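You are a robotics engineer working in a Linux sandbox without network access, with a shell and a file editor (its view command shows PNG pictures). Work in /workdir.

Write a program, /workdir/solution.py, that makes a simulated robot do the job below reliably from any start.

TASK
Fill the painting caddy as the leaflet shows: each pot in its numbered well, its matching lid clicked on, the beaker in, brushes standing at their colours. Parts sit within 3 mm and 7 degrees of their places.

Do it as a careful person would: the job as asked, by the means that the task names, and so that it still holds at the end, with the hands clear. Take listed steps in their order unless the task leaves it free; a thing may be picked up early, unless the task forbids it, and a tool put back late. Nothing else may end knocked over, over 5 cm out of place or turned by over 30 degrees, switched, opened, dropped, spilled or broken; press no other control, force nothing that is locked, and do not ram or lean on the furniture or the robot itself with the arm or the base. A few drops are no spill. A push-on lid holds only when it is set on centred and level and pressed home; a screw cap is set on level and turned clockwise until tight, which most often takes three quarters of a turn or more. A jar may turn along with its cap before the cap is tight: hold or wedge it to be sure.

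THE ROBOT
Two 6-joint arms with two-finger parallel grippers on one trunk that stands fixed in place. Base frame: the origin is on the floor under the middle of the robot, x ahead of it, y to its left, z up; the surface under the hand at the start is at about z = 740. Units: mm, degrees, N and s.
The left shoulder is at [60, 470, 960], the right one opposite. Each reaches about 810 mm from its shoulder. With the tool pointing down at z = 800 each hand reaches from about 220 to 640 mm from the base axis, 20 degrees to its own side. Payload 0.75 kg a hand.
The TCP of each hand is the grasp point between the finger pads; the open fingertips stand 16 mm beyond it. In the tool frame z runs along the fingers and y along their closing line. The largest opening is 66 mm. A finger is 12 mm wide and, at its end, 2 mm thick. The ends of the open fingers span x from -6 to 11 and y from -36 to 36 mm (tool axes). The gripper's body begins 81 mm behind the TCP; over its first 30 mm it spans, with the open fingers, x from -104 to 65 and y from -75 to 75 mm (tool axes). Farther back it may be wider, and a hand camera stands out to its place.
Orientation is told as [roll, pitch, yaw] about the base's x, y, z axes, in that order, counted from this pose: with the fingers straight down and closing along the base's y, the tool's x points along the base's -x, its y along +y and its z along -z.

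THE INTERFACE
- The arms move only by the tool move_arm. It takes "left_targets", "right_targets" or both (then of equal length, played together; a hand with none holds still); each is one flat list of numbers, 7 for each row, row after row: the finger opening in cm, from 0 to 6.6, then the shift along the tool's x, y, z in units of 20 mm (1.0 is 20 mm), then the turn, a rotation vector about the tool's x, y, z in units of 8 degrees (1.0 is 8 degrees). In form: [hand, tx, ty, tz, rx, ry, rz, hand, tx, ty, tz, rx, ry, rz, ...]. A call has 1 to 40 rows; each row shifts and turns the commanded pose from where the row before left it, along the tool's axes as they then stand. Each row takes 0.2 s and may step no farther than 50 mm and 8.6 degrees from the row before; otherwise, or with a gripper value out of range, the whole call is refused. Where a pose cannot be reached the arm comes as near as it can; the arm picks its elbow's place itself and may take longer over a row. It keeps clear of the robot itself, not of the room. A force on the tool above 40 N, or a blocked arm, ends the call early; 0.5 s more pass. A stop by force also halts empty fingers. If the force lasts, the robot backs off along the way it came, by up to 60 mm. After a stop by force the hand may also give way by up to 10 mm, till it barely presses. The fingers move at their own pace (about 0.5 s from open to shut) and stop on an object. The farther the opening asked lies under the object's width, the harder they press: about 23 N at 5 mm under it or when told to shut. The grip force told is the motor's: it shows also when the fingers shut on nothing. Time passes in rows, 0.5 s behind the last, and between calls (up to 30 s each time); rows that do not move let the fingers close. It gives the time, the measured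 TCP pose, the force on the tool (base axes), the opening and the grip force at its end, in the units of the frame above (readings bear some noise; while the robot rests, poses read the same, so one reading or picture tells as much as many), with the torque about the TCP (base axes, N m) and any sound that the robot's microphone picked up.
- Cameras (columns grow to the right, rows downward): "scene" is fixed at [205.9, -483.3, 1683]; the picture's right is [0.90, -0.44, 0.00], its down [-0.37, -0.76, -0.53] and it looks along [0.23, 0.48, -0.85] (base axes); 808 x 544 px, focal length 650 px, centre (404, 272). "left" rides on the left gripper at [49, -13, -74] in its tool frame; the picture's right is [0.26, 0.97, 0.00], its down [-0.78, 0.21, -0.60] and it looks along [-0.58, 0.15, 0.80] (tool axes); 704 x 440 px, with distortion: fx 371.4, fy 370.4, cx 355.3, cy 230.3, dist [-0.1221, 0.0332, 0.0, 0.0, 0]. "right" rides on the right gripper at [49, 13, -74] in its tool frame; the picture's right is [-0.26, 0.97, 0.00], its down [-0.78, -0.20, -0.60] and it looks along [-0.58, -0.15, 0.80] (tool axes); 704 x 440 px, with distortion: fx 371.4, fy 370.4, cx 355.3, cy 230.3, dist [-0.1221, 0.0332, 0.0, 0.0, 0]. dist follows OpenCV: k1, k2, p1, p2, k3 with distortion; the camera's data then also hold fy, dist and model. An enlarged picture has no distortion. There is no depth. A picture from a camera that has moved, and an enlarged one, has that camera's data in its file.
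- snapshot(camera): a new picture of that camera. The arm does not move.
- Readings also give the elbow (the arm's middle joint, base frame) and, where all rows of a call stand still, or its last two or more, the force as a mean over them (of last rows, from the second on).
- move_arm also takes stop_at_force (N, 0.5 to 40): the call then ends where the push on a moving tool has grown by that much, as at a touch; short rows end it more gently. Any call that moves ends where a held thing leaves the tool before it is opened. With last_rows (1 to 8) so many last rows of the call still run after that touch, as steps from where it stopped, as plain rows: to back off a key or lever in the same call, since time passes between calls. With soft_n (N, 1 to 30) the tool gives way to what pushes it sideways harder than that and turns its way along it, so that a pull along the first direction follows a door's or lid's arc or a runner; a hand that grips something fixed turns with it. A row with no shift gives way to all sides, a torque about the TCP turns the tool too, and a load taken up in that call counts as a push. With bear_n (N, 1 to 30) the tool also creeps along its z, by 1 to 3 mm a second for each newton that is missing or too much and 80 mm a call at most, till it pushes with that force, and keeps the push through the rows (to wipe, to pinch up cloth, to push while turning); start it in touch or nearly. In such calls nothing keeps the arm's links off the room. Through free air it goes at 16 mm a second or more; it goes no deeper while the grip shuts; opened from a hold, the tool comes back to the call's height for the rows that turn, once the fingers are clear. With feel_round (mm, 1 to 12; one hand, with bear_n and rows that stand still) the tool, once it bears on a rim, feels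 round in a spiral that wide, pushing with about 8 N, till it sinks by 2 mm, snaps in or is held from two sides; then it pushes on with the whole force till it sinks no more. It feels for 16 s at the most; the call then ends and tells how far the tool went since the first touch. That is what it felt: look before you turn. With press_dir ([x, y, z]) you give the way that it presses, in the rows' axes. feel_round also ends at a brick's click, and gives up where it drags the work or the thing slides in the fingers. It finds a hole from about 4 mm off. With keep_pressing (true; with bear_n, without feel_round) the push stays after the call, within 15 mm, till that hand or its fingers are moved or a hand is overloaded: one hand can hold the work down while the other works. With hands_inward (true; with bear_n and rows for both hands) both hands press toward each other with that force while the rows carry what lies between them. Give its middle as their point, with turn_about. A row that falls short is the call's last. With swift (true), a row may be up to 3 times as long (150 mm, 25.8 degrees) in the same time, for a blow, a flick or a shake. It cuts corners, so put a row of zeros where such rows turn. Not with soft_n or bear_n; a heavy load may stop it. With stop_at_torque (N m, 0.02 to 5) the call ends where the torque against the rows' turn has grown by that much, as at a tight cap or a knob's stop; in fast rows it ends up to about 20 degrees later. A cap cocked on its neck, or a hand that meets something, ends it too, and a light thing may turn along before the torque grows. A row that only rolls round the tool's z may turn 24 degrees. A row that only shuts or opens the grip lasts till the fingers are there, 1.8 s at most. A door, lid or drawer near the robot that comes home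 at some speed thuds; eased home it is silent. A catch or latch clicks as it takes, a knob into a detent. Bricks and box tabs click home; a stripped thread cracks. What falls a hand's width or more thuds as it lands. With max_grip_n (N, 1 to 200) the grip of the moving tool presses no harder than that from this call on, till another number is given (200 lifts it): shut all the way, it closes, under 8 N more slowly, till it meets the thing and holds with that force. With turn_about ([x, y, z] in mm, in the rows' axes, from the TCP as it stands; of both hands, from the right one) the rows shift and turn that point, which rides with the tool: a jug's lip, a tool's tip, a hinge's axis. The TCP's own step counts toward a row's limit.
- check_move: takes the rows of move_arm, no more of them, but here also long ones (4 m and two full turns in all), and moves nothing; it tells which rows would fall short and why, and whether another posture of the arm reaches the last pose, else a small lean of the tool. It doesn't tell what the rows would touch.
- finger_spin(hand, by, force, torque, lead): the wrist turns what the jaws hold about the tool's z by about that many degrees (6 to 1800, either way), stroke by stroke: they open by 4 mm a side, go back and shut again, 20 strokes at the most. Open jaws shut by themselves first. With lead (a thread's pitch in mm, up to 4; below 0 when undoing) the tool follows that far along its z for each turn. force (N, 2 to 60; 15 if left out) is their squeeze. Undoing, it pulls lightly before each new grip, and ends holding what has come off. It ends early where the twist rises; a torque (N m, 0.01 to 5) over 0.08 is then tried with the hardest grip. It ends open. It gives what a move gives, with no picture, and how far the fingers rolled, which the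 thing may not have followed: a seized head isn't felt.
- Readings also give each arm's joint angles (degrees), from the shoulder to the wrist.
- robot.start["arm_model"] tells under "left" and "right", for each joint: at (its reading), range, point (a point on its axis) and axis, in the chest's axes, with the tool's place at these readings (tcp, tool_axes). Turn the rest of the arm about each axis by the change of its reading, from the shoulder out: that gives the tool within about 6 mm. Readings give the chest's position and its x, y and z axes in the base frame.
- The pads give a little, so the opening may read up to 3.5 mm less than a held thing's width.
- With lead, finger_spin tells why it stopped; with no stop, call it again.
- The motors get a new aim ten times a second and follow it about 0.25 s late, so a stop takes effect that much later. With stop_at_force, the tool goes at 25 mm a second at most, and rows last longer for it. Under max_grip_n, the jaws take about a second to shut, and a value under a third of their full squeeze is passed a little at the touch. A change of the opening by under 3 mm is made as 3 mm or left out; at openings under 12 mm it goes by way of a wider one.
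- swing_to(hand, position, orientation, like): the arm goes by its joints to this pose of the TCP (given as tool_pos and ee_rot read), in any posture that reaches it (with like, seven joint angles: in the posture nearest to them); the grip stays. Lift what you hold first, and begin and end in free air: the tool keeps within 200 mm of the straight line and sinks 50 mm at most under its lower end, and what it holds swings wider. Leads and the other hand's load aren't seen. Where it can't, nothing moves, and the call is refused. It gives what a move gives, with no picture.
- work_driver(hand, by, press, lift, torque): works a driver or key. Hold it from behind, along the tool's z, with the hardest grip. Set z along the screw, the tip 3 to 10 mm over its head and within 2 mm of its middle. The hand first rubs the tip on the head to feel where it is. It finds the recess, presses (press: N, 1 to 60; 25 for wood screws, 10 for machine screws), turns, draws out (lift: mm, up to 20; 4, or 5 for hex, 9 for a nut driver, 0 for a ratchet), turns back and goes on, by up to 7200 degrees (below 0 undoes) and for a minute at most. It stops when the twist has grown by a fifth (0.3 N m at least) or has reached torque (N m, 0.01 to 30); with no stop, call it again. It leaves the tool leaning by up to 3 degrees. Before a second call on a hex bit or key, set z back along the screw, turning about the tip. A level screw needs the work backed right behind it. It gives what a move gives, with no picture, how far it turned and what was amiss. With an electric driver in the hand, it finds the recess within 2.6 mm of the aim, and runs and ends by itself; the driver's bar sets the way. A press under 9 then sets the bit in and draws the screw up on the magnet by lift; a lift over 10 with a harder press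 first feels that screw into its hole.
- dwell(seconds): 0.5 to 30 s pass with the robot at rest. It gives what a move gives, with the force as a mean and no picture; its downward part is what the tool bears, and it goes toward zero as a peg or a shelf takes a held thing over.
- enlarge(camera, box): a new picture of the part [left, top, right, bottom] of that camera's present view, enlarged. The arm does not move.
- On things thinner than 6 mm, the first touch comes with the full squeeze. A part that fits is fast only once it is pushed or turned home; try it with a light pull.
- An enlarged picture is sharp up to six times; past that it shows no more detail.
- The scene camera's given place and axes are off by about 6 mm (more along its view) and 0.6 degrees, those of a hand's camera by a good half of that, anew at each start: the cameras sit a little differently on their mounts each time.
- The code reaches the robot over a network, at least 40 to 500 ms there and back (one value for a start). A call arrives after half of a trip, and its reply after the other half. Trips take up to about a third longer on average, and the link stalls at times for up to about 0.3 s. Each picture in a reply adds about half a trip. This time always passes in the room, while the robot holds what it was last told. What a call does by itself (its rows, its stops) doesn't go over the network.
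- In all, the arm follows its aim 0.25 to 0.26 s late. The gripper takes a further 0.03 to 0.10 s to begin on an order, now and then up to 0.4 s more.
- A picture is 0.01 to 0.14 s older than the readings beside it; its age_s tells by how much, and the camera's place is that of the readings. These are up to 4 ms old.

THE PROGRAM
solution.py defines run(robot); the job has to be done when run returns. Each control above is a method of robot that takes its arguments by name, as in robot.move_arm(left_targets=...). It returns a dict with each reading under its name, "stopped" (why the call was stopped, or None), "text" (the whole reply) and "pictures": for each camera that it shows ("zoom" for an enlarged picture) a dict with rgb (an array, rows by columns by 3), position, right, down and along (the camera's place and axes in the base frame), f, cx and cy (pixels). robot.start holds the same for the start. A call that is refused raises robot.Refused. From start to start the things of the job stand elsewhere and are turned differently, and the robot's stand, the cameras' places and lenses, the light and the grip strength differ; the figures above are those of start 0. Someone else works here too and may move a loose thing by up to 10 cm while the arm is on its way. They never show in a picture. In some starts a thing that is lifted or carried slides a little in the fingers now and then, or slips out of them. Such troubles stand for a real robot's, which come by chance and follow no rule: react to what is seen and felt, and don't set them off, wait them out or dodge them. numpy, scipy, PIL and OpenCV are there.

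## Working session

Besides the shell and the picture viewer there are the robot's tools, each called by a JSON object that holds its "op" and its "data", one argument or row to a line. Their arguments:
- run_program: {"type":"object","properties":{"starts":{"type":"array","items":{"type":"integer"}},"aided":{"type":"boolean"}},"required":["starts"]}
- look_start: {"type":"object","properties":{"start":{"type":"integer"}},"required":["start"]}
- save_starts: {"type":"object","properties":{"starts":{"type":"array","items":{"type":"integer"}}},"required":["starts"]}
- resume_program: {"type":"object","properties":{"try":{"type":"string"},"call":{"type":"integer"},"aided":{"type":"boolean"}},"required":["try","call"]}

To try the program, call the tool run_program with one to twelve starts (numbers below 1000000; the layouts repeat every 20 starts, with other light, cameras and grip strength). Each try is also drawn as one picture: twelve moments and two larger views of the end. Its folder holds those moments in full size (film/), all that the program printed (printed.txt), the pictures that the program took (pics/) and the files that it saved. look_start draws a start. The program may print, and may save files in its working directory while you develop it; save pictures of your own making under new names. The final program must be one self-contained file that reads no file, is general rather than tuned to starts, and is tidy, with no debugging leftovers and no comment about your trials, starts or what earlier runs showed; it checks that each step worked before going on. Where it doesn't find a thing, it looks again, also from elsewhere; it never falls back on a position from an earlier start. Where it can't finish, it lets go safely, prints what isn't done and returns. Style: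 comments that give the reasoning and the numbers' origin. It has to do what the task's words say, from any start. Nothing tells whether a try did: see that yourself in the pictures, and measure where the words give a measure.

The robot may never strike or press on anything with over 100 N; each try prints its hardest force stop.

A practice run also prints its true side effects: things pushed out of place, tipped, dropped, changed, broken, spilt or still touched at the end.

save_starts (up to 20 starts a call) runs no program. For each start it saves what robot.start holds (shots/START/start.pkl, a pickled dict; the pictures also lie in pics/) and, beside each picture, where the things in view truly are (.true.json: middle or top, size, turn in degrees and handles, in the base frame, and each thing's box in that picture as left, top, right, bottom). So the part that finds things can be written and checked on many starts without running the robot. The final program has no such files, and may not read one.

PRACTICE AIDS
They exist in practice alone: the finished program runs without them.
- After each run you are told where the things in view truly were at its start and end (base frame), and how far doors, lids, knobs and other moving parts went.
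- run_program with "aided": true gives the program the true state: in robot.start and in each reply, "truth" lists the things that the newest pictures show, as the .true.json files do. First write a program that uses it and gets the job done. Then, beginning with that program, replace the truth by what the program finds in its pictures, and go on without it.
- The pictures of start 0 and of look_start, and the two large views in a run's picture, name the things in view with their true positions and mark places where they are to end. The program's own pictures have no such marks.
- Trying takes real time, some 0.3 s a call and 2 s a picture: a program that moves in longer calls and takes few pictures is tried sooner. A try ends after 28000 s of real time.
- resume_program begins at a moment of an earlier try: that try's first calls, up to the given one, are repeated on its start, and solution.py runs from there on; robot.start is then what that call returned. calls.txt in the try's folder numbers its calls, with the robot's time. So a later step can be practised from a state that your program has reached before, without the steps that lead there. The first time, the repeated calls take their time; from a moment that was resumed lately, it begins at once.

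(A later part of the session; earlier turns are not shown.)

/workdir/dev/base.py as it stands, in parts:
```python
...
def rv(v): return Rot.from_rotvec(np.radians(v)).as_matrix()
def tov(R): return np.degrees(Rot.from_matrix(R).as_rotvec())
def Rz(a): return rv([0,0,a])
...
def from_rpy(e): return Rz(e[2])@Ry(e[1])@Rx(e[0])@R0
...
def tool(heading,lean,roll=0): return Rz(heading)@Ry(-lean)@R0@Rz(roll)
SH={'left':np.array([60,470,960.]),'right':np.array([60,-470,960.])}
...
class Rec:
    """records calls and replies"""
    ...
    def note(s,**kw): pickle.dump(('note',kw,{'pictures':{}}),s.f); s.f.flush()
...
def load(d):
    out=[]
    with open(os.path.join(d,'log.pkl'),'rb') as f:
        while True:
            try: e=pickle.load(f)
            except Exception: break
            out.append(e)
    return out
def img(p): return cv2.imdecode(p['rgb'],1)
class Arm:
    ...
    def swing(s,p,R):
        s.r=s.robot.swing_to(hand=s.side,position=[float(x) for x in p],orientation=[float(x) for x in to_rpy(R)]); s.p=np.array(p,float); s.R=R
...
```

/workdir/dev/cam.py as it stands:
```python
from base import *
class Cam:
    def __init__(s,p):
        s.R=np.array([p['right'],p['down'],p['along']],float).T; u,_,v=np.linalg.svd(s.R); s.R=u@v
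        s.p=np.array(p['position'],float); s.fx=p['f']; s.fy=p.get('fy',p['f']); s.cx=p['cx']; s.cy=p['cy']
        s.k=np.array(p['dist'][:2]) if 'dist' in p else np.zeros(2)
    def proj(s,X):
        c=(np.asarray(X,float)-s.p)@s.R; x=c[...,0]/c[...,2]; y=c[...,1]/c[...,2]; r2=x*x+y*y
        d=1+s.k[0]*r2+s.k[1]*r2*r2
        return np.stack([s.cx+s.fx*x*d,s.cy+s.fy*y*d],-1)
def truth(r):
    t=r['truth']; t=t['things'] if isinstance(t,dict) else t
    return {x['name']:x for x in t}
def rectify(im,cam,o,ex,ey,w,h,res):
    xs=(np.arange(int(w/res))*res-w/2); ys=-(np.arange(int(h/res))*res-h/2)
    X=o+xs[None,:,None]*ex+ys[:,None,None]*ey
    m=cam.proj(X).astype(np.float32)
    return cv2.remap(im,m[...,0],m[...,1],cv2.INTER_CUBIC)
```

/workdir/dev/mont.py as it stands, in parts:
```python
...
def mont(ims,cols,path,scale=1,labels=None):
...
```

View /workdir/tmp/a.png

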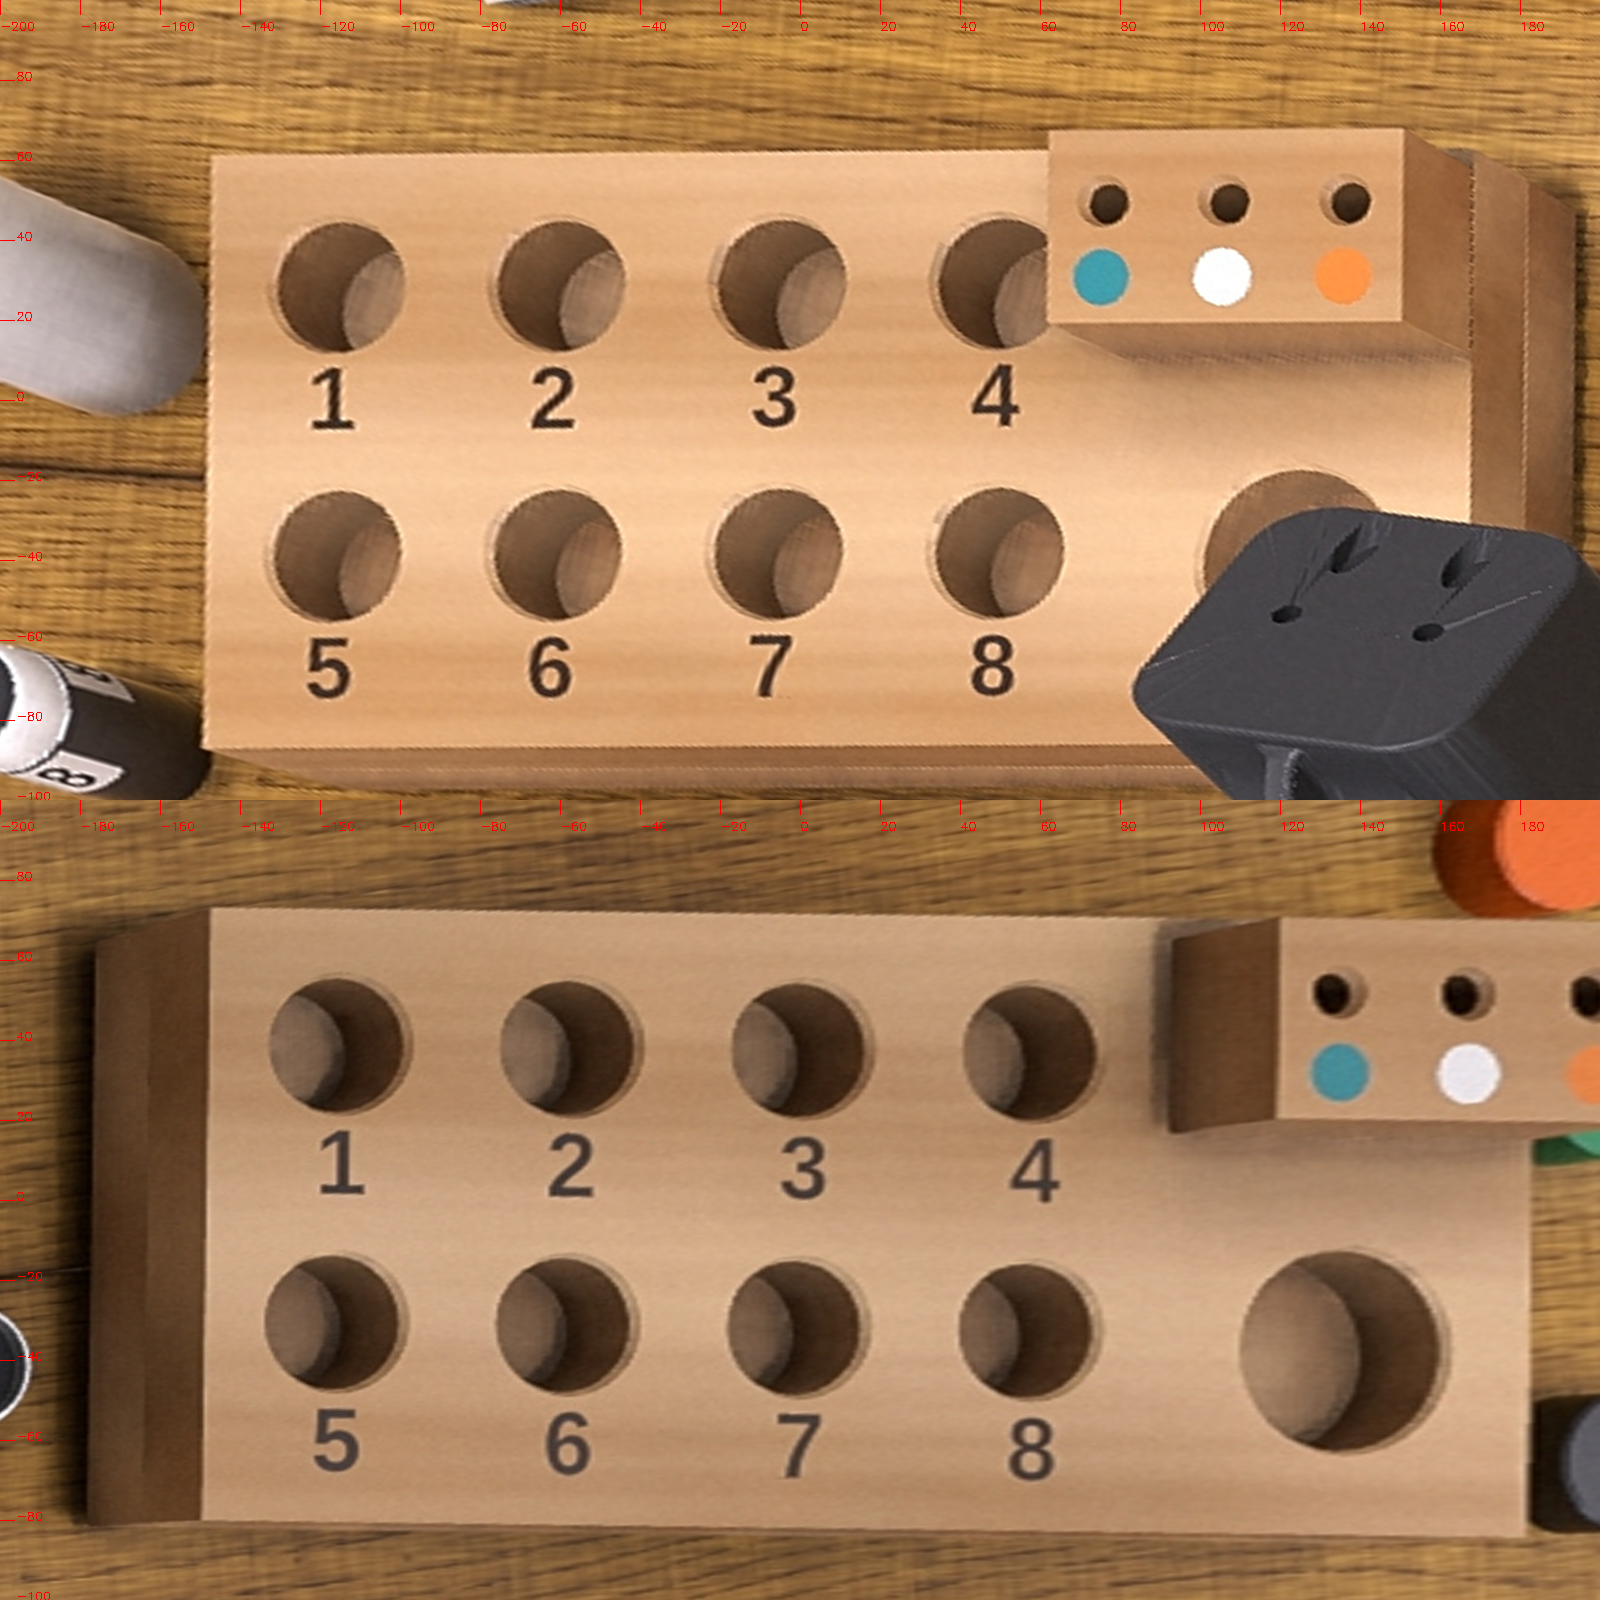

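```bash
cd /workdir/dev; cat > fit0.py <<'EOF'
from cam import *
from scipy.optimize import least_squares
G0=dict(h=28,x0=-127,dx=56,y1=41,y2=-27,ro=17.5,ri=16.5,ch=1.0,bx=115.5,by=-28,bro=25.5,bri=24.5,kx=70,ky=27,H=48,hx=85,hd=30,hy=57,dy=38,dr=7,hri=5,hch=1.5)
def model(G,eye,sel=None):
    """points, tangents (dark side is on the left of the tangent seen from above), kind"""
    P=[];T=[];K=[];S=[]
    def circ(c,ro,ri,z,ch,n,kind):
        a=np.arange(n)*2*np.pi/n; u=np.c_[np.cos(a),np.sin(a),0*a]; t=np.c_[-np.sin(a),np.cos(a),0*a]
        o=np.array([*c,z])+ro*u; e=eye-o
        outer=(e*u).sum(1)*ch>e[:,2]*(ro-ri)
        if sel is not None: outer=sel[len(S)]
        S.append(outer)
        P.append(np.where(outer[:,None],o,np.array([*c,z-ch])+ri*u)); T.append(t); K.extend([kind]*n)
    def line(a,b,n,kind):
        a=np.array(a,float); b=np.array(b,float); s=(np.arange(n)+.5)/n
        P.append(a+s[:,None]*(b-a)); T.append(np.tile((b-a)/np.linalg.norm(b-a),(n,1))); K.extend([kind]*n)
    for y in (G['y1'],G['y2']):
        for i in range(4): circ((G['x0']+i*G['dx'],y),G['ro'],G['ri'],G['h'],G['ch'],36,0)
    circ((G['bx'],G['by']),G['bro'],G['bri'],G['h'],G['ch'],48,0)
    h=G['h'];H=G['H'];kx=G['kx'];ky=G['ky']
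    line((-160,-75,h),(-160,75,h),30,1); line((-160,75,h),(kx,75,h),40,1); line((160,ky,h),(160,-75,h),20,1); line((160,-75,h),(-160,-75,h),60,1)
    line((kx,ky,H),(kx,75,H),12,1); line((kx,75,H),(160,75,H),20,1); line((160,75,H),(160,ky,H),12,1); line((160,ky,H),(kx,ky,H),20,1)
    for i in range(3):
        circ((G['hx']+i*G['hd'],G['hy']),G['hri']+G['hch'],G['hri'],H,G['hch'],12,0)
        circ((G['hx']+i*G['hd'],G['dy']),G['dr'],G['dr'],H,0,16,2)
    return np.vstack(P),np.vstack(T),np.array(K),S
def samp(im,uv): 
    return cv2.remap(im,uv[...,0].astype(np.float32),uv[...,1].astype(np.float32),cv2.INTER_LINEAR,borderMode=cv2.BORDER_REPLICATE)
def normals(cam,P,T):
    u=cam.proj(P); t=cam.proj(P+0.1*T)-u; t/=np.linalg.norm(t,axis=1)[:,None]
    return u,np.c_[t[:,1],-t[:,0]]   # points to the dark side
def inview(cam,P,sh):
    c=(P-cam.p)@cam.R; u=cam.proj(P)
    return (c[:,2]>20)&(np.hypot(c[:,0],c[:,1])<1.5*c[:,2])&(u[:,0]>4)&(u[:,1]>4)&(u[:,0]<sh[1]-5)&(u[:,1]<sh[0]-5)
import copy
def moved(cam,x):
    c=copy.copy(cam); c.R=cam.R@rv(x[:3]); c.p=cam.p+x[3:6]; return c
def prep(im):
    f=im.astype(np.float32); L=np.log(f@np.float32([.2,.5,.3])+12)
    dark=((f[...,2]-f[...,0])<0.28*f[...,2])&(f.max(2)<110)
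    dark=cv2.morphologyEx(dark.astype(np.uint8),cv2.MORPH_OPEN,np.ones((9,9)))
    return f,L,cv2.dilate(dark,np.ones((9,9)))
def coarse(cam,im,G,rng=7):
    f,L,dark=prep(im); B=cv2.GaussianBlur(L,(0,0),2.5)
    g=np.dstack([cv2.Sobel(B,5,1,0)/8,cv2.Sobel(B,5,0,1)/8]); m=np.linalg.norm(g,axis=2,keepdims=True); g=g/(m+0.015)*(1-cv2.dilate(dark,np.ones((7,7))))[...,None]
    g=np.pad(g,((80,80),(80,80),(0,0))).astype(np.float32)
    P,T,K,_=model(G,cam.p); ok=inview(cam,P,im.shape)&(K<2); P,T=P[ok],T[ok]; best=(-1,)
    s=np.arange(-50,51,2) if rng>3 else np.arange(-30,31,2); 
    for roll in np.arange(-4,4.1,2):
      for dz in (-8,0,8):
       for dy in (-8,0,8):
        c=moved(cam,np.r_[0,0,roll,cam.R[:,2]*dz+cam.R[:,1]*dy]); u,n=normals(c,P,T); u=np.clip(np.round(u).astype(int)+80,52,[g.shape[1]-53,g.shape[0]-53])
        sc=np.zeros((len(s),len(s)),np.float32)
        for (a,b),nn in zip(u,n.astype(np.float32)): sc-=g[b+s[0]:b+s[-1]+1:2,a+s[0]:a+s[-1]+1:2]@nn
        i,j=np.unravel_index(sc.argmax(),sc.shape)
        if sc[i,j]>best[0]: best=(sc[i,j],c,c.proj(P)+[s[j],s[i]])
    r=least_squares(lambda x:(moved(best[1],np.r_[x,0,0,0]).proj(P)-best[2]).ravel(),np.zeros(3))
    return moved(best[1],np.r_[r.x,0,0,0])
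def measure(cam,pre,G,rng):
    f,L,dark=pre; P,T,K,S=model(G,cam.p); u,n=normals(cam,P,T); ok=inview(cam,P,L.shape)
    s=np.arange(-rng,rng+.01,0.5); uv=u[:,None]+s[None,:,None]*n[:,None]
    F=samp(cv2.GaussianBlur(f,(0,0),0.9),uv); Y=F@np.float32([.2,.5,.3])
    d=-np.gradient(Y,axis=1)*2/(Y.mean(1,keepdims=True)+12)
    dc=np.linalg.norm(np.gradient(F,axis=1),axis=2)*2/(Y.mean(1,keepdims=True)+12)/1.5
    d=np.where((K==2)[:,None],dc,d)
    ok&=samp(dark.astype(np.float32),uv).max(1)<.1
    k=(d*np.exp(-.5*(s/rng)**2))[:,1:-1].argmax(1)+1; i=np.arange(len(k)); a,b,c=d[i,k-1],d[i,k],d[i,k+1]
    ok&=(b>0.03)&(b>=a)&(b>=c); off=s[k]+0.25*(a-c)/np.minimum(a-2*b+c,-1e-6)
    return ok,u+off[:,None]*n,n,S
def refine(cam,im,G,rngs=(8,6,4,3,2.5)):
    pre=prep(im)
    for rng in rngs:
        ok,uo,n,S=measure(cam,pre,G,rng); P=model(G,cam.p,S)[0][ok]
        r=least_squares(lambda x:np.r_[((moved(cam,x).proj(P)-uo[ok])*n[ok]).sum(1),x*0.01],np.zeros(6),loss='cauchy',f_scale=rng/5)
        cam=moved(cam,r.x)
    return cam,(ok,uo,n,S),r.fun[:-6]
def to_caddy(cam,t):
    R=Rz(t['yaw']); o=np.array(t['centre'],float); o[2]=740
    c=copy.copy(cam); c.R=R.T@cam.R; c.p=R.T@(cam.p-o); return c
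def draw(im,cam,G,m=None):
    im=im.copy(); P=model(G,cam.p)[0]; ok=inview(cam,P,im.shape); u=cam.proj(P)
    for i in np.where(ok)[0]: cv2.circle(im,tuple(np.round(u[i]*16).astype(int)),14,(0,255,0) if m is None or m[0][i] else (255,0,0),-1,cv2.LINE_AA,4)
    return im
EOF
cat > a1.py <<'EOF'
from fit0 import *; from mont import *
D=[];ims=[]
for d in ('004_start0','004_start1','004_start4'):
    L=load('../runs/'+d); t=truth(L[0][2])['painting caddy']; first=True
    for n,k,r in L:
        if n in('move_arm',): last=r
        for c,p in r['pictures'].items():
            if n=='start' or c=='scene': continue
            if c=='zoom':
                if not first: continue
                first=False
            cam=to_caddy(Cam(p),t); im=img(p)
            c1=coarse(cam,im,G0); c2,m,res=refine(c1,im,G0)
            good=(abs(res)<1).sum()
            print(d,c,good,len(res),np.round(np.median(abs(res)),2),np.round(c2.p-cam.p,1),np.round(tov(c2.R@cam.R.T),1))
            D.append(dict(run=d,cam=c,nom=cam,fit=c2,p=p,t=t,read=last if c!='zoom' else None,good=good,n=len(res))); ims.append(draw(im,c2,G0,m))
pickle.dump(D,open('../tmp/D1.pkl','wb'))
mont(ims[:12],4,'../tmp/a.png',0.55)
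EOF
time python3 a1.py
```

```text
004_start0 zoom 371 409 0.35 [  0.9   9.7 -15.5] [-0.4  0.5 -0.2]
004_start0 left 286 299 0.18 [ 1.1 -3.   0.7] [-1.4  0.   1.7]
004_start0 left 261 272 0.28 [ 1.2 -3.   0.4] [-1.3  0.1  2. ]
004_start0 left 151 173 0.39 [ 3.1  0.3 -0.6] [-1.5  0.2  2.1]
004_start0 left 240 249 0.32 [-0.9 -1.5  1. ] [-1.5  0.   1.9]
004_start0 left 274 293 0.29 [-0.1 -2.6 -1. ] [-1.7 -0.5  1.8]
004_start0 left 231 261 0.28 [-0.4 -1.3 -2.3] [-1.9 -0.7  1.7]
004_start0 left 242 284 0.38 [ 1.2 -1.5 -4. ] [-1.8 -0.5  2.2]
004_start0 left 277 296 0.26 [-4.1  6.9 -3.9] [-1.9 -0.1  1.8]
004_start0 left 321 356 0.22 [-3.7  6.1 -3.5] [-1.8 -0.1  1.7]
004_start0 left 253 286 0.26 [ -6.5   0.1 -11.6] [-1.6 -1.3  1.3]
004_start0 left 301 317 0.18 [ 1.2 -2.7  0.7] [-1.4  0.   1.7]
004_start0 right 263 286 0.26 [ -7.8   1.  -13.6] [ 2.4 -3.8  3.8]
004_start0 right 169 208 0.36 [-10.6  -1.   -0.3] [ 1.7 -6.1  4.1]
004_start0 right 313 331 0.21 [-7.8  0.3 -9.6] [ 2.5 -3.8  4.4]
004_start0 right 86 92 0.3 [ -3.3  -7.7 -10.1] [ 3.3 -2.9  3.6]
004_start0 right 298 360 0.42 [-6.4 -3.2 -2.2] [ 2.9 -5.5  4.9]
004_start0 right 195 251 0.46 [-9.3 -2.9 -4.1] [ 3.3 -5.8  4.6]
004_start0 right 147 169 0.31 [-0.1 -8.3  9.5] [-0.  -5.2  4.1]
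004_start0 right 114 125 0.13 [-24.1  14.7   3.7] [-2.2 -7.8  5.5]
004_start0 right 149 161 0.21 [ -8.3  -3.7 -13.7] [ 3.5 -3.2  4.8]
004_start0 right 340 351 0.29 [-12.1  -1.6  -9.2] [ 3.5 -4.   4.5]
004_start0 right 279 295 0.27 [ -7.5   1.5 -11.2] [ 2.2 -4.   4.1]
004_start1 zoom 220 310 0.58 [ 6.3 -3.  46.5] [ 0.8 -1.2  0.5]
004_start1 left 346 375 0.25 [  5.2   1.1 -10. ] [ 1.4 -3.1  4.2]
004_start1 left 289 330 0.19 [ 6.2  0.4 -9.9] [ 1.5 -2.8  4.6]
004_start1 left 187 212 0.3 [ 5.4  2.9 -8. ] [ 1.3 -3.5  4.5]
004_start1 left 302 313 0.26 [  7.   -2.2 -13.1] [ 2.  -2.5  4.4]
004_start1 left 363 392 0.29 [ 6.2  3.2 -4.6] [ 0.7 -3.8  4.4]
004_start1 left 274 290 0.29 [ 6.8  5.3 -4.5] [ 0.6 -4.3  4.3]
004_start1 left 303 322 0.26 [5.3 5.5 0.5] [ 0.1 -4.8  4.1]
004_start1 left 310 344 0.35 [-0.  -3.8 -3.6] [ 0.4 -4.8  3.6]
004_start1 left 358 392 0.41 [-0.9 -6.6 -5. ] [ 1.  -5.1  3.4]
004_start1 left 252 280 0.25 [ 7.4 -3.9 -5.8] [ 0.8 -5.2  3.8]
004_start1 left 350 373 0.26 [ 5.1  1.1 -9.7] [ 1.3 -3.1  4.1]
004_start1 right 235 303 0.52 [-5.  -8.6  4. ] [-0.8  0.  -2.1]
004_start1 right 195 252 0.48 [-1.1 -6.2  1.2] [-0.8  0.4 -2.8]
004_start1 right 355 370 0.19 [ 3.1  1.1 -6.2] [-2.2  2.7 -2.4]
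004_start1 right 72 86 0.26 [-7.8 -5.1 11.4] [-1.9 -1.4 -2.5]
004_start1 right 252 300 0.44 [-1.6 -6.5  1.9] [-1.1  0.5 -3.7]
004_start1 right 146 197 0.51 [ 1.2 -2.2  1. ] [-1.2  0.3 -3.9]
004_start1 right 203 265 0.43 [ 3.8  3.4 -4.5] [-0.9  1.7 -4. ]
004_start1 right 205 211 0.26 [11.7 10.  -8.2] [-2.7  2.5 -3.2]
004_start1 right 177 244 0.54 [ 3.  23.8  7.5] [-5.6  0.1 -2.4]
004_start1 right 377 390 0.26 [ 7.8  4.3 -9.1] [-2.3  2.5 -3. ]
004_start1 right 239 311 0.49 [-4.1 -6.9  2.8] [-1.   0.3 -2.2]
004_start4 zoom 319 401 0.43 [10.  -6.1 -8.5] [0.2 0.3 0.8]
004_start4 left 320 343 0.19 [ 4.3 -1.4 -1.2] [-0.8 -0.6  2.9]
004_start4 left 279 306 0.19 [ 3.6 -1.3 -2.3] [-0.7 -0.7  3.1]
004_start4 left 177 195 0.36 [ 4.5  2.1 -0.5] [-1.2 -0.4  3.4]
004_start4 left 270 280 0.28 [ 4.1 -1.2 -2.6] [-0.8 -0.5  3. ]
004_start4 left 324 330 0.19 [ 4.7 -1.9 -1.7] [-1.  -1.1  3.2]
004_start4 left 252 264 0.22 [ 3.1  0.7 -2.7] [-1.  -1.5  3.1]
004_start4 left 276 316 0.39 [3.  0.7 0.4] [-1.4 -1.3  3.3]
004_start4 left 259 292 0.34 [-3.7 -0.5 -5.3] [-1.3 -1.7  2.8]
004_start4 left 358 385 0.33 [-4.  -1.7 -5.8] [-1.  -1.8  2.6]
004_start4 left 277 310 0.31 [ 0.5 -4.  -8.5] [-0.8 -2.3  2.7]
004_start4 left 334 342 0.17 [ 3.8 -0.8 -1.5] [-0.9 -0.7  2.9]
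004_start4 right 274 340 0.45 [4.1 2.1 6.1] [ 0.7 -1.4  4.5]
004_start4 right 192 258 0.43 [5.1 1.  5.1] [ 0.5 -1.6  4.3]
004_start4 right 347 365 0.23 [ 2.7  6.2 -7.1] [1.2 0.2 4.3]
004_start4 right 122 143 0.23 [ 3.2  0.7 13.7] [-1.2 -2.1  4.3]
004_start4 right 328 389 0.39 [8.5 0.9 3.2] [ 1.8 -1.7  4.3]
004_start4 right 232 290 0.44 [ 5.5  1.7 -1.3] [ 2.7 -2.   4. ]
004_start4 right 175 225 0.36 [ 3.3  1.4 -0.5] [ 3.1 -2.7  2.7]
004_start4 right 164 178 0.23 [-7.2 -6.1 -3.7] [ 3.1 -0.5  3.5]
004_start4 right 251 261 0.25 [-6.5 -3.9 -3.1] [ 2.5 -0.5  3.5]
004_start4 right 352 362 0.25 [-4.7  6.2  0.1] [ 2.5 -1.1  3.3]
004_start4 right 264 336 0.47 [2.8 0.2 6.7] [ 0.7 -1.6  4.3]
real	0m20.898s
user	0m20.006s
sys	0m0.683s
```

```bash
cd /workdir/dev; cat > a2.py <<'EOF'
from fit0 import *; from mont import *
D=[d for d in pickle.load(open('../tmp/D1.pkl','rb')) if d['good']>200]
G=dict(G0); keys=[k for k in G if k not in('h',)]
for it in range(5):
    A=np.zeros((len(keys),)*2); b=np.zeros(len(keys)); tot=[]
    for d in D:
        cam,(ok,uo,n,S),res=refine(d['fit'],img(d['p']),G,(5,3) if d['cam']=='zoom' else (3,2.5)); d['fit']=cam; d['m']=(ok,uo,n,S); d['res']=res
        f=lambda c,G:((c.proj(model(G,c.p,S)[0][ok])-uo[ok])*n[ok]).sum(1)
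        r=f(cam,G); w=1/np.sqrt(1+(r/0.4)**2); tot.append(np.median(abs(r)))
        Jc=np.array([(f(moved(cam,np.eye(6)[i]*.01),G)-r)/.01 for i in range(6)]).T*w[:,None]
        Jg=np.array([(f(cam,{**G,k:G[k]+.01})-r)/.01 for k in keys]).T*w[:,None]
        Pj=lambda M:M-Jc@np.linalg.lstsq(Jc,M,rcond=None)[0]
        Jg=Pj(Jg); A+=Jg.T@Jg; b+=Jg.T@Pj(r*w)
    dx=-np.linalg.solve(A+np.eye(len(keys))*.1,b)*1.3
    for k,v in zip(keys,dx): G[k]+=v
    print(round(np.mean(tot),3),{k:round(float(v),2) for k,v in G.items()})
pickle.dump((D,G),open('../tmp/D2.pkl','wb'))
z=[d for d in D if d['cam']=='zoom']
mont([draw(img(d['p']),d['fit'],G,d['m']) for d in (z[0],z[-1],D[9],D[7])],2,'../tmp/a.png',1)
EOF
time python3 a2.py
```

```text
0.304 {'h': 28.0, 'x0': -127.68, 'dx': 55.96, 'y1': 41.65, 'y2': -26.24, 'ro': 17.29, 'ri': 16.43, 'ch': 1.17, 'bx': 115.36, 'by': -28.22, 'bro': 25.66, 'bri': 24.73, 'kx': 69.97, 'ky': 27.09, 'H': 47.49, 'hx': 84.61, 'hd': 30.2, 'hy': 57.27, 'dy': 38.27, 'dr': 6.99, 'hri': 4.97, 'hch': 1.76}
0.193 {'h': 28.0, 'x0': -127.85, 'dx': 55.95, 'y1': 41.79, 'y2': -26.13, 'ro': 17.28, 'ri': 16.44, 'ch': 1.24, 'bx': 115.55, 'by': -28.81, 'bro': 25.62, 'bri': 24.8, 'kx': 70.58, 'ky': 26.75, 'H': 46.86, 'hx': 84.56, 'hd': 30.27, 'hy': 57.06, 'dy': 38.22, 'dr': 7.06, 'hri': 4.91, 'hch': 1.79}
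0.171 {'h': 28.0, 'x0': -127.87, 'dx': 55.94, 'y1': 41.81, 'y2': -26.12, 'ro': 17.27, 'ri': 16.44, 'ch': 1.24, 'bx': 115.77, 'by': -29.47, 'bro': 25.49, 'bri': 24.74, 'kx': 71.13, 'ky': 26.09, 'H': 46.41, 'hx': 84.61, 'hd': 30.27, 'hy': 56.6, 'dy': 37.99, 'dr': 7.18, 'hri': 4.87, 'hch': 1.73}
0.169 {'h': 28.0, 'x0': -127.86, 'dx': 55.94, 'y1': 41.81, 'y2': -26.12, 'ro': 17.26, 'ri': 16.44, 'ch': 1.24, 'bx': 115.91, 'by': -29.92, 'bro': 25.38, 'bri': 24.57, 'kx': 71.59, 'ky': 25.99, 'H': 46.03, 'hx': 84.71, 'hd': 30.29, 'hy': 56.19, 'dy': 37.69, 'dr': 7.23, 'hri': 4.85, 'hch': 1.64}
0.164 {'h': 28.0, 'x0': -127.86, 'dx': 55.94, 'y1': 41.82, 'y2': -26.12, 'ro': 17.25, 'ri': 16.45, 'ch': 1.25, 'bx': 115.96, 'by': -30.06, 'bro': 25.37, 'bri': 24.53, 'kx': 71.9, 'ky': 25.73, 'H': 45.76, 'hx': 84.8, 'hd': 30.27, 'hy': 55.72, 'dy': 37.11, 'dr': 7.13, 'hri': 4.82, 'hch': 1.62}
real	0m16.106s
user	0m21.041s
sys	0m0.766s
```

View /workdir/tmp/a.png

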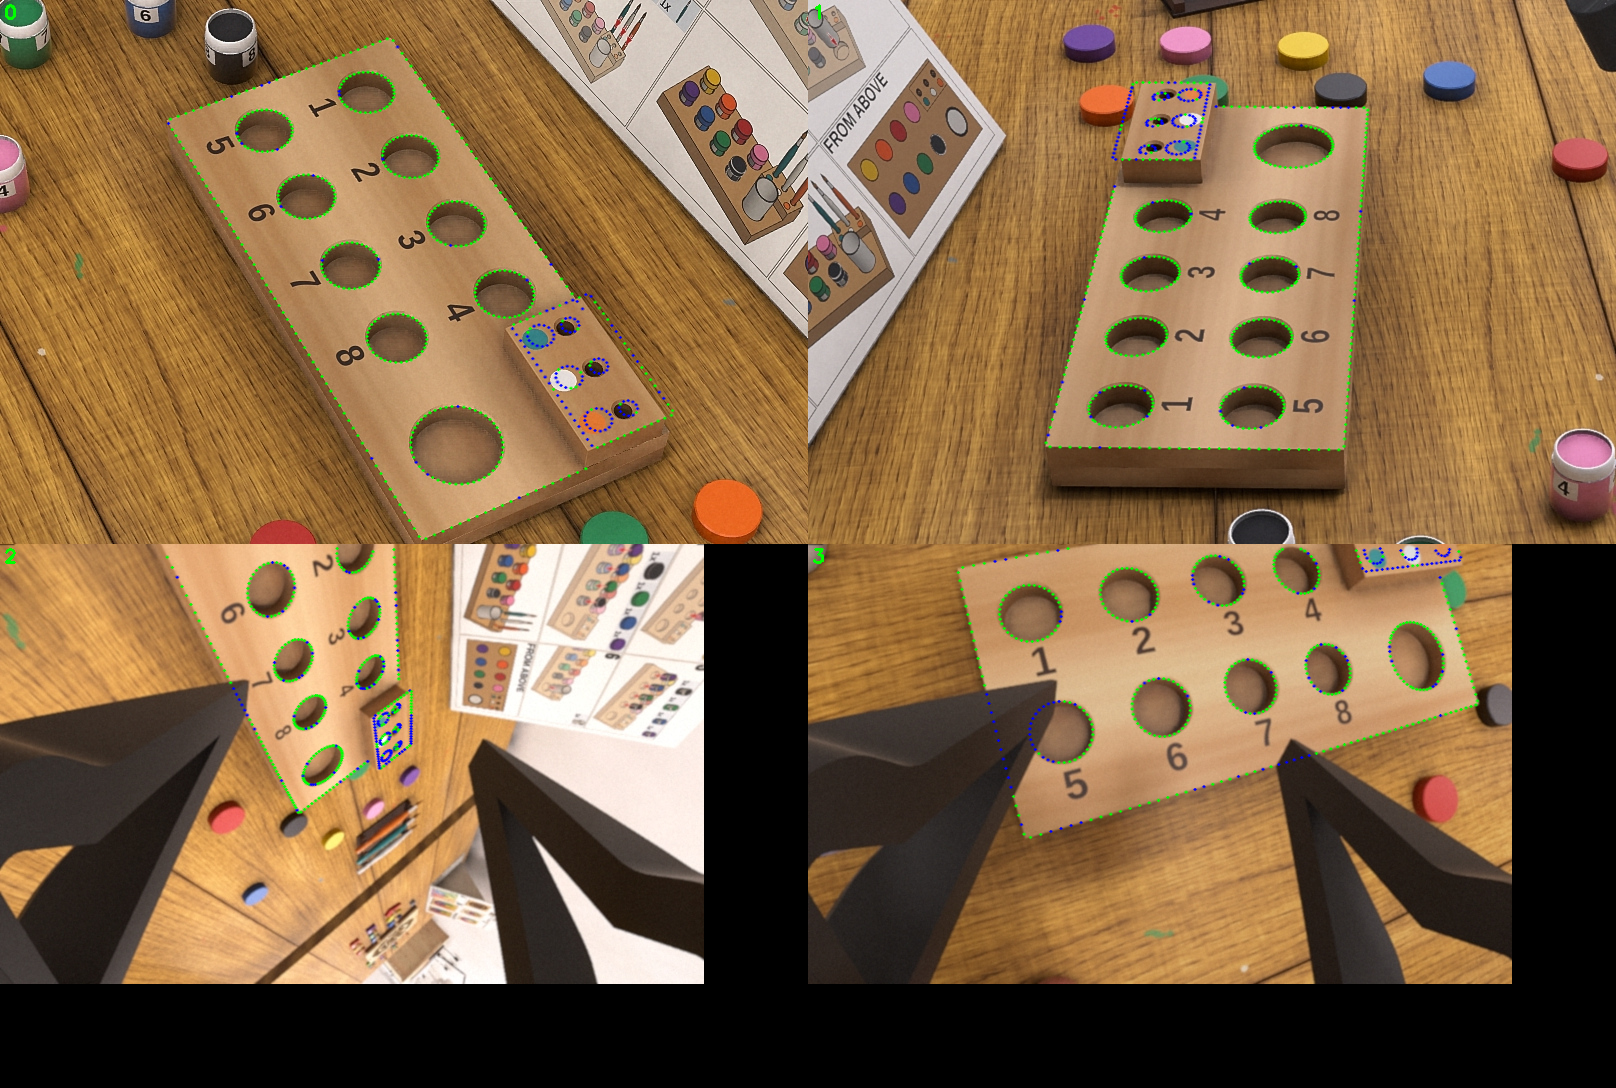

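```bash
cd /workdir/dev; sed -i "s/line((kx,ky,H),(kx,75,H),12,1); line((kx,75,H),(160,75,H),20,1); line((160,75,H),(160,ky,H),12,1); line((160,ky,H),(kx,ky,H),20,1)/X=G['kX'];Y=G['kY']; line((kx,ky,H),(kx,Y,H),12,1); line((kx,Y,H),(X,Y,H),20,1); line((X,Y,H),(X,ky,H),12,1); line((X,ky,H),(kx,ky,H),20,1)/; s/^G0=.*/G0=dict(h=28,x0=-128,dx=56,y1=42,y2=-26,ro=17.3,ri=16.5,ch=1.2,bx=116,by=-30,bro=25.4,bri=24.5,kx=72,ky=24,kX=160,kY=72,H=46,hx=86,hd=30,hy=54,dy=35.5,dr=7,hri=5,hch=1.5)/" fit0.py; sed -i 's/range(5)/range(8)/' a2.py; python3 a1.py >/dev/null; python3 a2.py | tail -2; python3 -c "
from fit0 import *; from mont import *
D,G=pickle.load(open('../tmp/D2.pkl','rb'))
z=[d for d in D if d['cam']=='zoom']; o=[]
for d in z:
    im=draw(img(d['p']),d['fit'],G,d['m']); u=d['fit'].proj([115,40,40]).astype(int); im=np.pad(im,((150,150),(150,150),(0,0)))[u[1]+40:u[1]+260,u[0]+40:u[0]+260]; o.append(im)
mont(o,3,'../tmp/a.png',2)"
```

```text
0.115 {'h': 28.0, 'x0': -127.85, 'dx': 55.96, 'y1': 41.84, 'y2': -26.1, 'ro': 17.29, 'ri': 16.44, 'ch': 1.27, 'bx': 116.02, 'by': -30.14, 'bro': 25.4, 'bri': 24.53, 'kx': 71.99, 'ky': 21.72, 'kX': 159.95, 'kY': 69.45, 'H': 45.95, 'hx': 85.94, 'hd': 29.97, 'hy': 51.87, 'dy': 33.12, 'dr': 6.88, 'hri': 4.77, 'hch': 1.39}
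0.116 {'h': 28.0, 'x0': -127.85, 'dx': 55.96, 'y1': 41.84, 'y2': -26.1, 'ro': 17.3, 'ri': 16.44, 'ch': 1.27, 'bx': 116.02, 'by': -30.13, 'bro': 25.4, 'bri': 24.53, 'kx': 71.99, 'ky': 21.72, 'kX': 159.95, 'kY': 69.45, 'H': 45.96, 'hx': 85.95, 'hd': 29.97, 'hy': 51.88, 'dy': 33.12, 'dr': 6.88, 'hri': 4.77, 'hch': 1.4}
```

View /workdir/tmp/a.png

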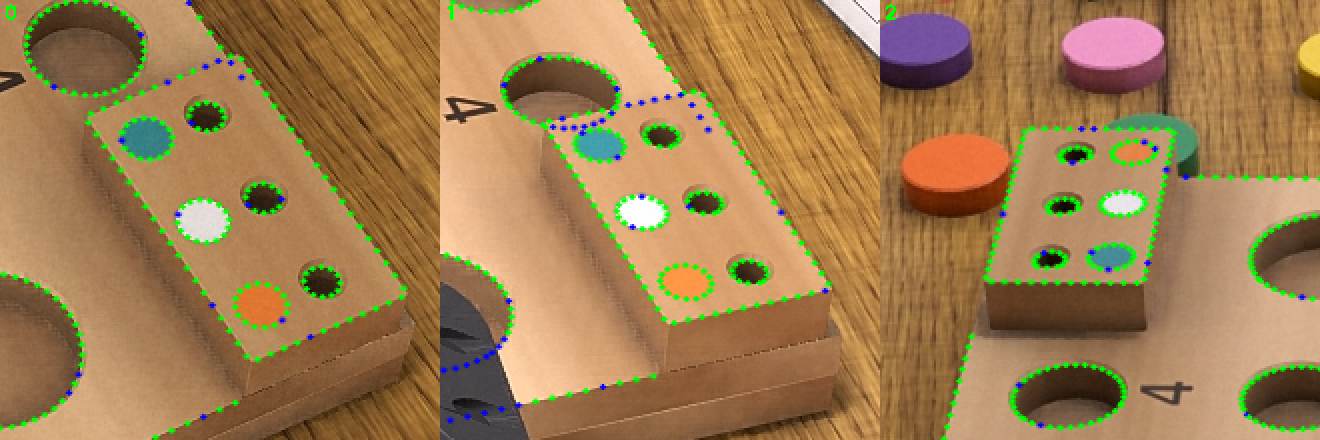

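```bash
cd /workdir/dev; sed -i "s/^G0=.*/G0=dict(h=30,x0=-128,dx=56,y1=42,y2=-26,ro=17.3,ri=16.5,ch=1.2,bx=116,by=-30,bro=25.4,bri=24.5,kx=72,ky=22,kX=160,kY=70,H=48,hx=86,hd=30,hy=52,dy=33,dr=7,hri=4.8,hch=1.5)/" fit0.py; python3 a1.py > /dev/null
cat > kin.py <<'EOF'
from base import *
J=[0,1,3,4,5,6]
class Kin:
    def __init__(s,start,side):
        m=start['arm_model'][side]; s.side=side
        s.at=np.array(m['at'])[J]; s.pt=np.array(m['point'])[J]+[0,0,960]; s.ax=np.array(m['axis'])[J]; s.ax/=np.linalg.norm(s.ax,axis=1)[:,None]
        s.tcp=np.array(m['tcp'])+[0,0,960]; u,_,v=np.linalg.svd(np.array(m['tool_axes']).T); s.R=u@v
    def fk(s,q,full=False):
        R=np.eye(3); t=np.zeros(3); A=[];P=[]
        for i in range(6):
            A.append(R@s.ax[i]); P.append(R@s.pt[i]+t)
            Q=rv(s.ax[i]*(q[i]-s.at[i])); t=R@(s.pt[i]-Q@s.pt[i])+t; R=R@Q
        if full: return R@s.tcp+t,R@s.R,np.array(A),np.array(P)
        return R@s.tcp+t,R@s.R
    def ik(s,p,R,q):
        q=np.array(q,float)
        for _ in range(30):
            p0,R0_,A,P=s.fk(q,True); Jm=np.c_[np.cross(A,p0-P)*np.pi/180,A*3].T; e=np.r_[p-p0,tov(R@R0_.T)*3]
            d=np.linalg.solve(Jm.T@Jm+1e-3*np.eye(6),Jm.T@e); q+=d*min(1,15/max(1e-9,abs(d).max()))
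            if abs(d).max()<1e-3: break
        return q
def qs(r,side): return np.array(r[side+'_joint angles'])[J]
EOF
cat > a3.py <<'EOF'
from fit0 import *; from kin import *
np.set_printoptions(precision=2,suppress=True,linewidth=200)
D=[d for d in pickle.load(open('../tmp/D1.pkl','rb')) if d['good']>0.8*d['n'] and d['good']>150 and d['cam']!='zoom']
for run in ('004_start0','004_start1','004_start4'):
    st=load('../runs/'+run)[0][2]; K={s:Kin(st,s) for s in('left','right')}
    E=[d for d in D if d['run']==run]
    for d in E:
        k=K[d['cam']]; q=qs(d['read'],d['cam']); p,R,A,P=k.fk(q,True); c=Cam(d['p'])
        d['q']=q; d['c']=c; d['A']=A; d['P']=P
        rp=np.array(d['read'][d['cam']+'_tool_pos']); d['fkerr']=np.r_[p-rp,tov(R@from_rpy(d['read'][d['cam']+'_ee_rot']).T)]
        d['mount']=np.r_[R.T@(c.p-rp),tov(R.T@c.R)]
        # gravity moments (arbitrary units)
        pts=[(P[2]+P[1])/2,(P[2]+P[4])/2,P[4]+R[:,2]*90]; ms=[.8,.6,.8]; tau=np.zeros(6)
        for j in range(1,6):
            for i,(x,m) in enumerate(zip(pts,ms)):
                if (i==0 and j<=1) or (i==1 and j<=2) or i==2: tau[j]+=A[j]@np.cross(x-P[j],[0,0,-9.81*m])/1000
        d['tau']=tau
    def res(x,show=False):
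        out=[]
        for d in E:
            y=x[4:][:12] if d['cam']=='left' else x[4:][12:24]
            dq=y[:6]+d['tau']*np.r_[0,x[28:31],x[31],0]; w=(d['A']*dq[:,None]).sum(0); dp=(np.cross(d['A'],d['c'].p-d['P'])*dq[:,None]).sum(0)*np.pi/180
            R=rv(w)@d['c'].R@rv(y[6:9]); p=d['c'].p+dp+d['c'].R@y[9:12]
            Rc=Rz(d['t']['yaw']+x[3]); o=np.array(d['t']['centre'],float); o[2]=740; o+=x[:3]
            fR=Rc@d['fit'].R; fp=Rc@d['fit'].p+o
            e=np.r_[(fp-p),tov(fR@R.T)*4]; out.append(e)
            if show: print(d['cam'],e[:3],e[3:]/4,d['q'].round())
        return np.r_[np.concatenate(out),x[:4]/[.3,.3,.3,.3]*.5,np.r_[x[4:16],x[16:28]]/np.tile([3]*6+[.3]*3+[2]*3,2)*.5,x[28:]*.1]
    r=least_squares(res,np.zeros(32),loss='soft_l1'); print(run,'caddy',r.x[:4],'\nL',r.x[4:16],'\nR',r.x[16:28],'flex',r.x[28:])
    if run!='004_start1': res(r.x,True)
    print('fkerr',abs(np.array([d['fkerr'] for d in E])).max(0),'mount',E[0]['mount'],E[-1]['mount'])
EOF
python3 a3.py
```

```text
004_start0 caddy [-1.47 -0.34 -0.2   0.15] 
L [-0.46  0.71 -0.75  0.82  1.61  1.18 -0.31 -0.11 -0.02 -1.9  -2.83 -1.74] 
R [ 1.09  1.7  -1.75 -3.64  1.27 -2.26  0.29 -0.37 -0.6   5.81  0.41  2.99] flex [-0.05  0.03  0.02  0.02]
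left [-0.22  0.3  -0.52] [-0.   -0.08 -0.05] [30. 18. 89.  0. 74.  0.]
left [ 0.49 -0.02  0.03] [-0.01  0.07  0.02] [30. 30. 88.  0. 63.  0.]
left [0.29 0.11 0.15] [-0.14  0.04 -0.09] [31. 29. 91. -5. 53. 29.]
left [0.16 0.11 0.2 ] [0.08 0.07 0.06] [ 31.  27.  87.  -3.  78. -17.]
left [-0.23  0.   -0.1 ] [-0.01 -0.01 -0.  ] [ 30.   4. 122.   0.  36.  -1.]
left [-0.1  -0.18  0.13] [-0.06  0.03 -0.03] [ 30.  24. 109.  -0.  19.  -0.]
left [-0.15 -0.04  0.44] [0.02 0.03 0.05] [ 30.  26. 115.   3.  -5.  -3.]
left [ 0.25 -0.47  0.34] [-0.01  0.09 -0.09] [  30.   18.  113.   -5.    6. -175.]
left [ 0.22  0.09 -0.12] [-0.04  0.01 -0.06] [  30.   14.  108.   -3.   15. -177.]
left [-0.29  0.54  0.05] [-0.04  0.08 -0.05] [ 30.   8. 116.   1.  13. -91.]
left [ 0.15 -0.28 -0.53] [ 0.06 -0.08  0.02] [30. 18. 88.  0. 75. -1.]
right [ 0.34  0.55 -0.67] [-0.01  0.08 -0.02] [44. 40. 53.  0. 89.  0.]
right [ 0.64  0.49 -0.19] [-0.03  0.06 -0.05] [44. 51. 50.  0. 81.  0.]
right [ 0.29  0.68 -0.26] [-0.1   0.03 -0.04] [ 43.  50.  55.   5.  69. -28.]
right [-1.4  -1.1  -1.17] [ 0.04 -0.05 -0.01] [44. 20. 99. -0. 43.  1.]
right [ 0.04 -0.09  0.19] [ 0.01 -0.03  0.04] [44. 39. 81. -0. 32.  0.]
right [ 0.09 -0.22  1.12] [ 0.01 -0.04  0.06] [44. 40. 88. -0.  8.  0.]
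right [0.57 0.18 0.48] [0.02 0.21 0.04] [  44.   34.   87.   -4.   17. -175.]
right [0.45 0.05 0.47] [0.05 0.07 0.03] [  44.   33.   84.   -4.   21. -176.]
right [-0.37 -0.1   0.54] [-0.08  0.02  0.14] [ 44.  26.  95.  -7.  16. -83.]
right [ 0.02  0.13 -0.11] [-0.11  0.09 -0.03] [45. 39. 59. -1. 83.  1.]
fkerr [0.43 0.52 0.89 0.13 0.09 0.09] mount [ 48.46 -13.57 -74.04 -31.22 -24.04  72.33] [ 48.85  12.54 -73.49 -25.71 -33.43 100.74]
004_start1 caddy [ 0.4  -0.16  0.11 -0.11] 
L [-0.09 -1.51  1.99  1.73 -3.32  3.51 -0.04  0.11 -0.07  2.35 -0.82  8.48] 
R [-1.24 -0.39  0.14  3.28  0.94  0.64 -0.25 -0.01 -0.03  0.21 -2.23  2.08] flex [ 0.06 -0.12  0.68 -0.18]
fkerr [0.61 0.52 0.9  0.1  0.1  0.08] mount [ 49.12 -13.67 -74.28 -31.21 -23.95  72.45] [ 49.3   12.41 -73.45 -25.72 -33.4  100.67]
004_start4 caddy [-0.14  0.2  -0.05 -0.4 ] 
L [-0.47 -0.18  0.17  1.29  0.43  1.62 -0.19  0.1   0.08 -0.61  0.11  2.48] 
R [ 0.28 -0.42  0.49 -0.2  -0.72 -3.52  0.28 -0.07 -0.   -3.87 -2.13  2.33] flex [ 0.01 -0.03  0.43 -0.14]
left [ 0.13  0.24 -0.02] [ 0.03 -0.    0.06] [32. 22. 83. -0. 76.  0.]
left [0.21 0.26 0.02] [-0.04  0.05 -0.  ] [32. 33. 82. -0. 66.  0.]
left [0.17 0.19 0.33] [-0.11  0.01 -0.09] [34. 32. 86. -5. 55. 29.]
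left [ 0.13  0.14 -0.27] [ 0.02 -0.05  0.03] [ 34.  30.  82.  -3.  80. -17.]
left [ 0.05 -0.3  -0.75] [-0.02  0.04 -0.  ] [ 33.   7. 118.  -0.  37.  -0.]
left [-0.39 -0.26  0.03] [-0.07  0.05 -0.1 ] [ 33.  26. 105.  -1.  20.   1.]
left [-0.26 -0.62  0.3 ] [ 0.07  0.   -0.  ] [ 33.  28. 110.   0.  -3.  -0.]
left [ 0.21 -0.16  0.33] [-0.05  0.12 -0.14] [  33.   21.  109.   -3.    8. -176.]
left [0.1  0.21 0.08] [-0.08  0.09 -0.1 ] [  33.   18.  103.   -4.   17. -176.]
left [-0.3   0.2   0.31] [-0.01  0.06  0.01] [ 32.  11. 112.  -1.  14. -89.]
left [ 0.42  0.31 -0.36] [0.01 0.01 0.04] [33. 22. 83. -0. 77. -0.]
right [ 0.48 -0.34  0.34] [-0.04  0.06 -0.03] [42. 34. 63.  0. 84.  0.]
right [-0.3  -0.32 -0.19] [-0.01 -0.02  0.02] [42. 45. 60.  0. 76.  0.]
right [-0.43 -0.51  0.09] [0.05 0.01 0.05] [ 41.  44.  65.   5.  65. -28.]
right [-0.16 -0.25 -0.65] [ 0.01 -0.03 -0.02] [41. 43. 60.  3. 89. 18.]
right [0.45 0.47 0.11] [-0.01 -0.02  0.04] [ 42.  16. 104.  -0.  41.   0.]
right [-0.07  0.26 -0.02] [0.01 0.04 0.  ] [42. 35. 88.  0. 28. -0.]
right [-0.28  0.7  -0.16] [0.06 0.13 0.02] [42. 37. 94. -2.  5.  2.]
right [-0.14 -0.29 -0.18] [0.11 0.02 0.08] [  42.   30.   93.   -5.   14. -174.]
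right [-0.19 -0.31  0.12] [ 0.05 -0.02  0.05] [  42.   28.   88.   -4.   21. -174.]
right [0.49 0.07 0.32] [0.03 0.09 0.07] [ 42.  21.  98.  -6.  18. -84.]
right [ 0.14 -0.23  0.19] [-0.03 -0.01 -0.  ] [43. 34. 64. -0. 83.  1.]
fkerr [0.41 0.55 0.6  0.13 0.15 0.08] mount [ 48.15 -12.18 -73.89 -31.14 -24.05  72.45] [ 47.99  13.22 -73.36 -25.68 -33.46 100.77]
```

```bash
cd /workdir/dev; cat > e2.py <<'EOF'
from base import *; from kin import *
def run(robot):
    robot=Rec(robot); rng=np.random.default_rng(1)
    A={s:Arm(robot,s) for s in('left','right')}; K={s:Kin(robot.start,s) for s in A}
    A['left'].swing([330,400,1000],tool(0,0)); A['right'].swing([330,-400,1000],tool(0,0))
    Q={s:K[s].ik(A[s].p,A[s].R,qs(A['right'].r,s)) for s in A}
    def goq(q,step=40,hold=1,grip=None):
        rows={}
        for s in A:
            Q[s]=q[s]; p,R=K[s].fk(q[s]); rows[s]=A[s].rows(p,R,step,8,grip,hold)
        n=max(map(len,rows.values()))
        for s in A: rows[s]+=[A[s].grip/10,0,0,0,0,0,0]*((n-len(rows[s]))//7)
        r=robot.move_arm(left_targets=rows['left'],right_targets=rows['right']); robot.note(q={s:Q[s].copy() for s in A})
    for g in (66,50,36,20,0,66):
        goq(Q,hold=5,grip=g); robot.snapshot(camera='left'); robot.snapshot(camera='right')
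    for (d,z,lean) in ((380,900,0),(520,900,10),(660,900,40),(600,900,80),(450,880,30)):
        q0={}
        for s in A:
            h=10 if s=='left' else -10
            q0[s]=K[s].ik(SH[s]*[1,1,0]+Rz(h)@[d,0,z],tool(h,lean),Q[s])
        goq(q0); goq(q0,hold=4)
        for a in list(np.arange(.4,2.5,.4))+list(np.arange(2,-2.5,-.4))+[-1.2,-.8,-.4,0]:
            goq({s:q0[s]+a*np.array([1,-1,1,1,-1,1]) for s in A})
        for k in range(8):
            goq({s:q0[s]+rng.uniform(-3,3,6) for s in A},step=40 if k%2 else 8)
EOF
cat > ../solution.py <<'EOF'
import sys; sys.path.insert(0,'/workdir/dev')
from e2 import run
EOF
```

```text
(no output)
```

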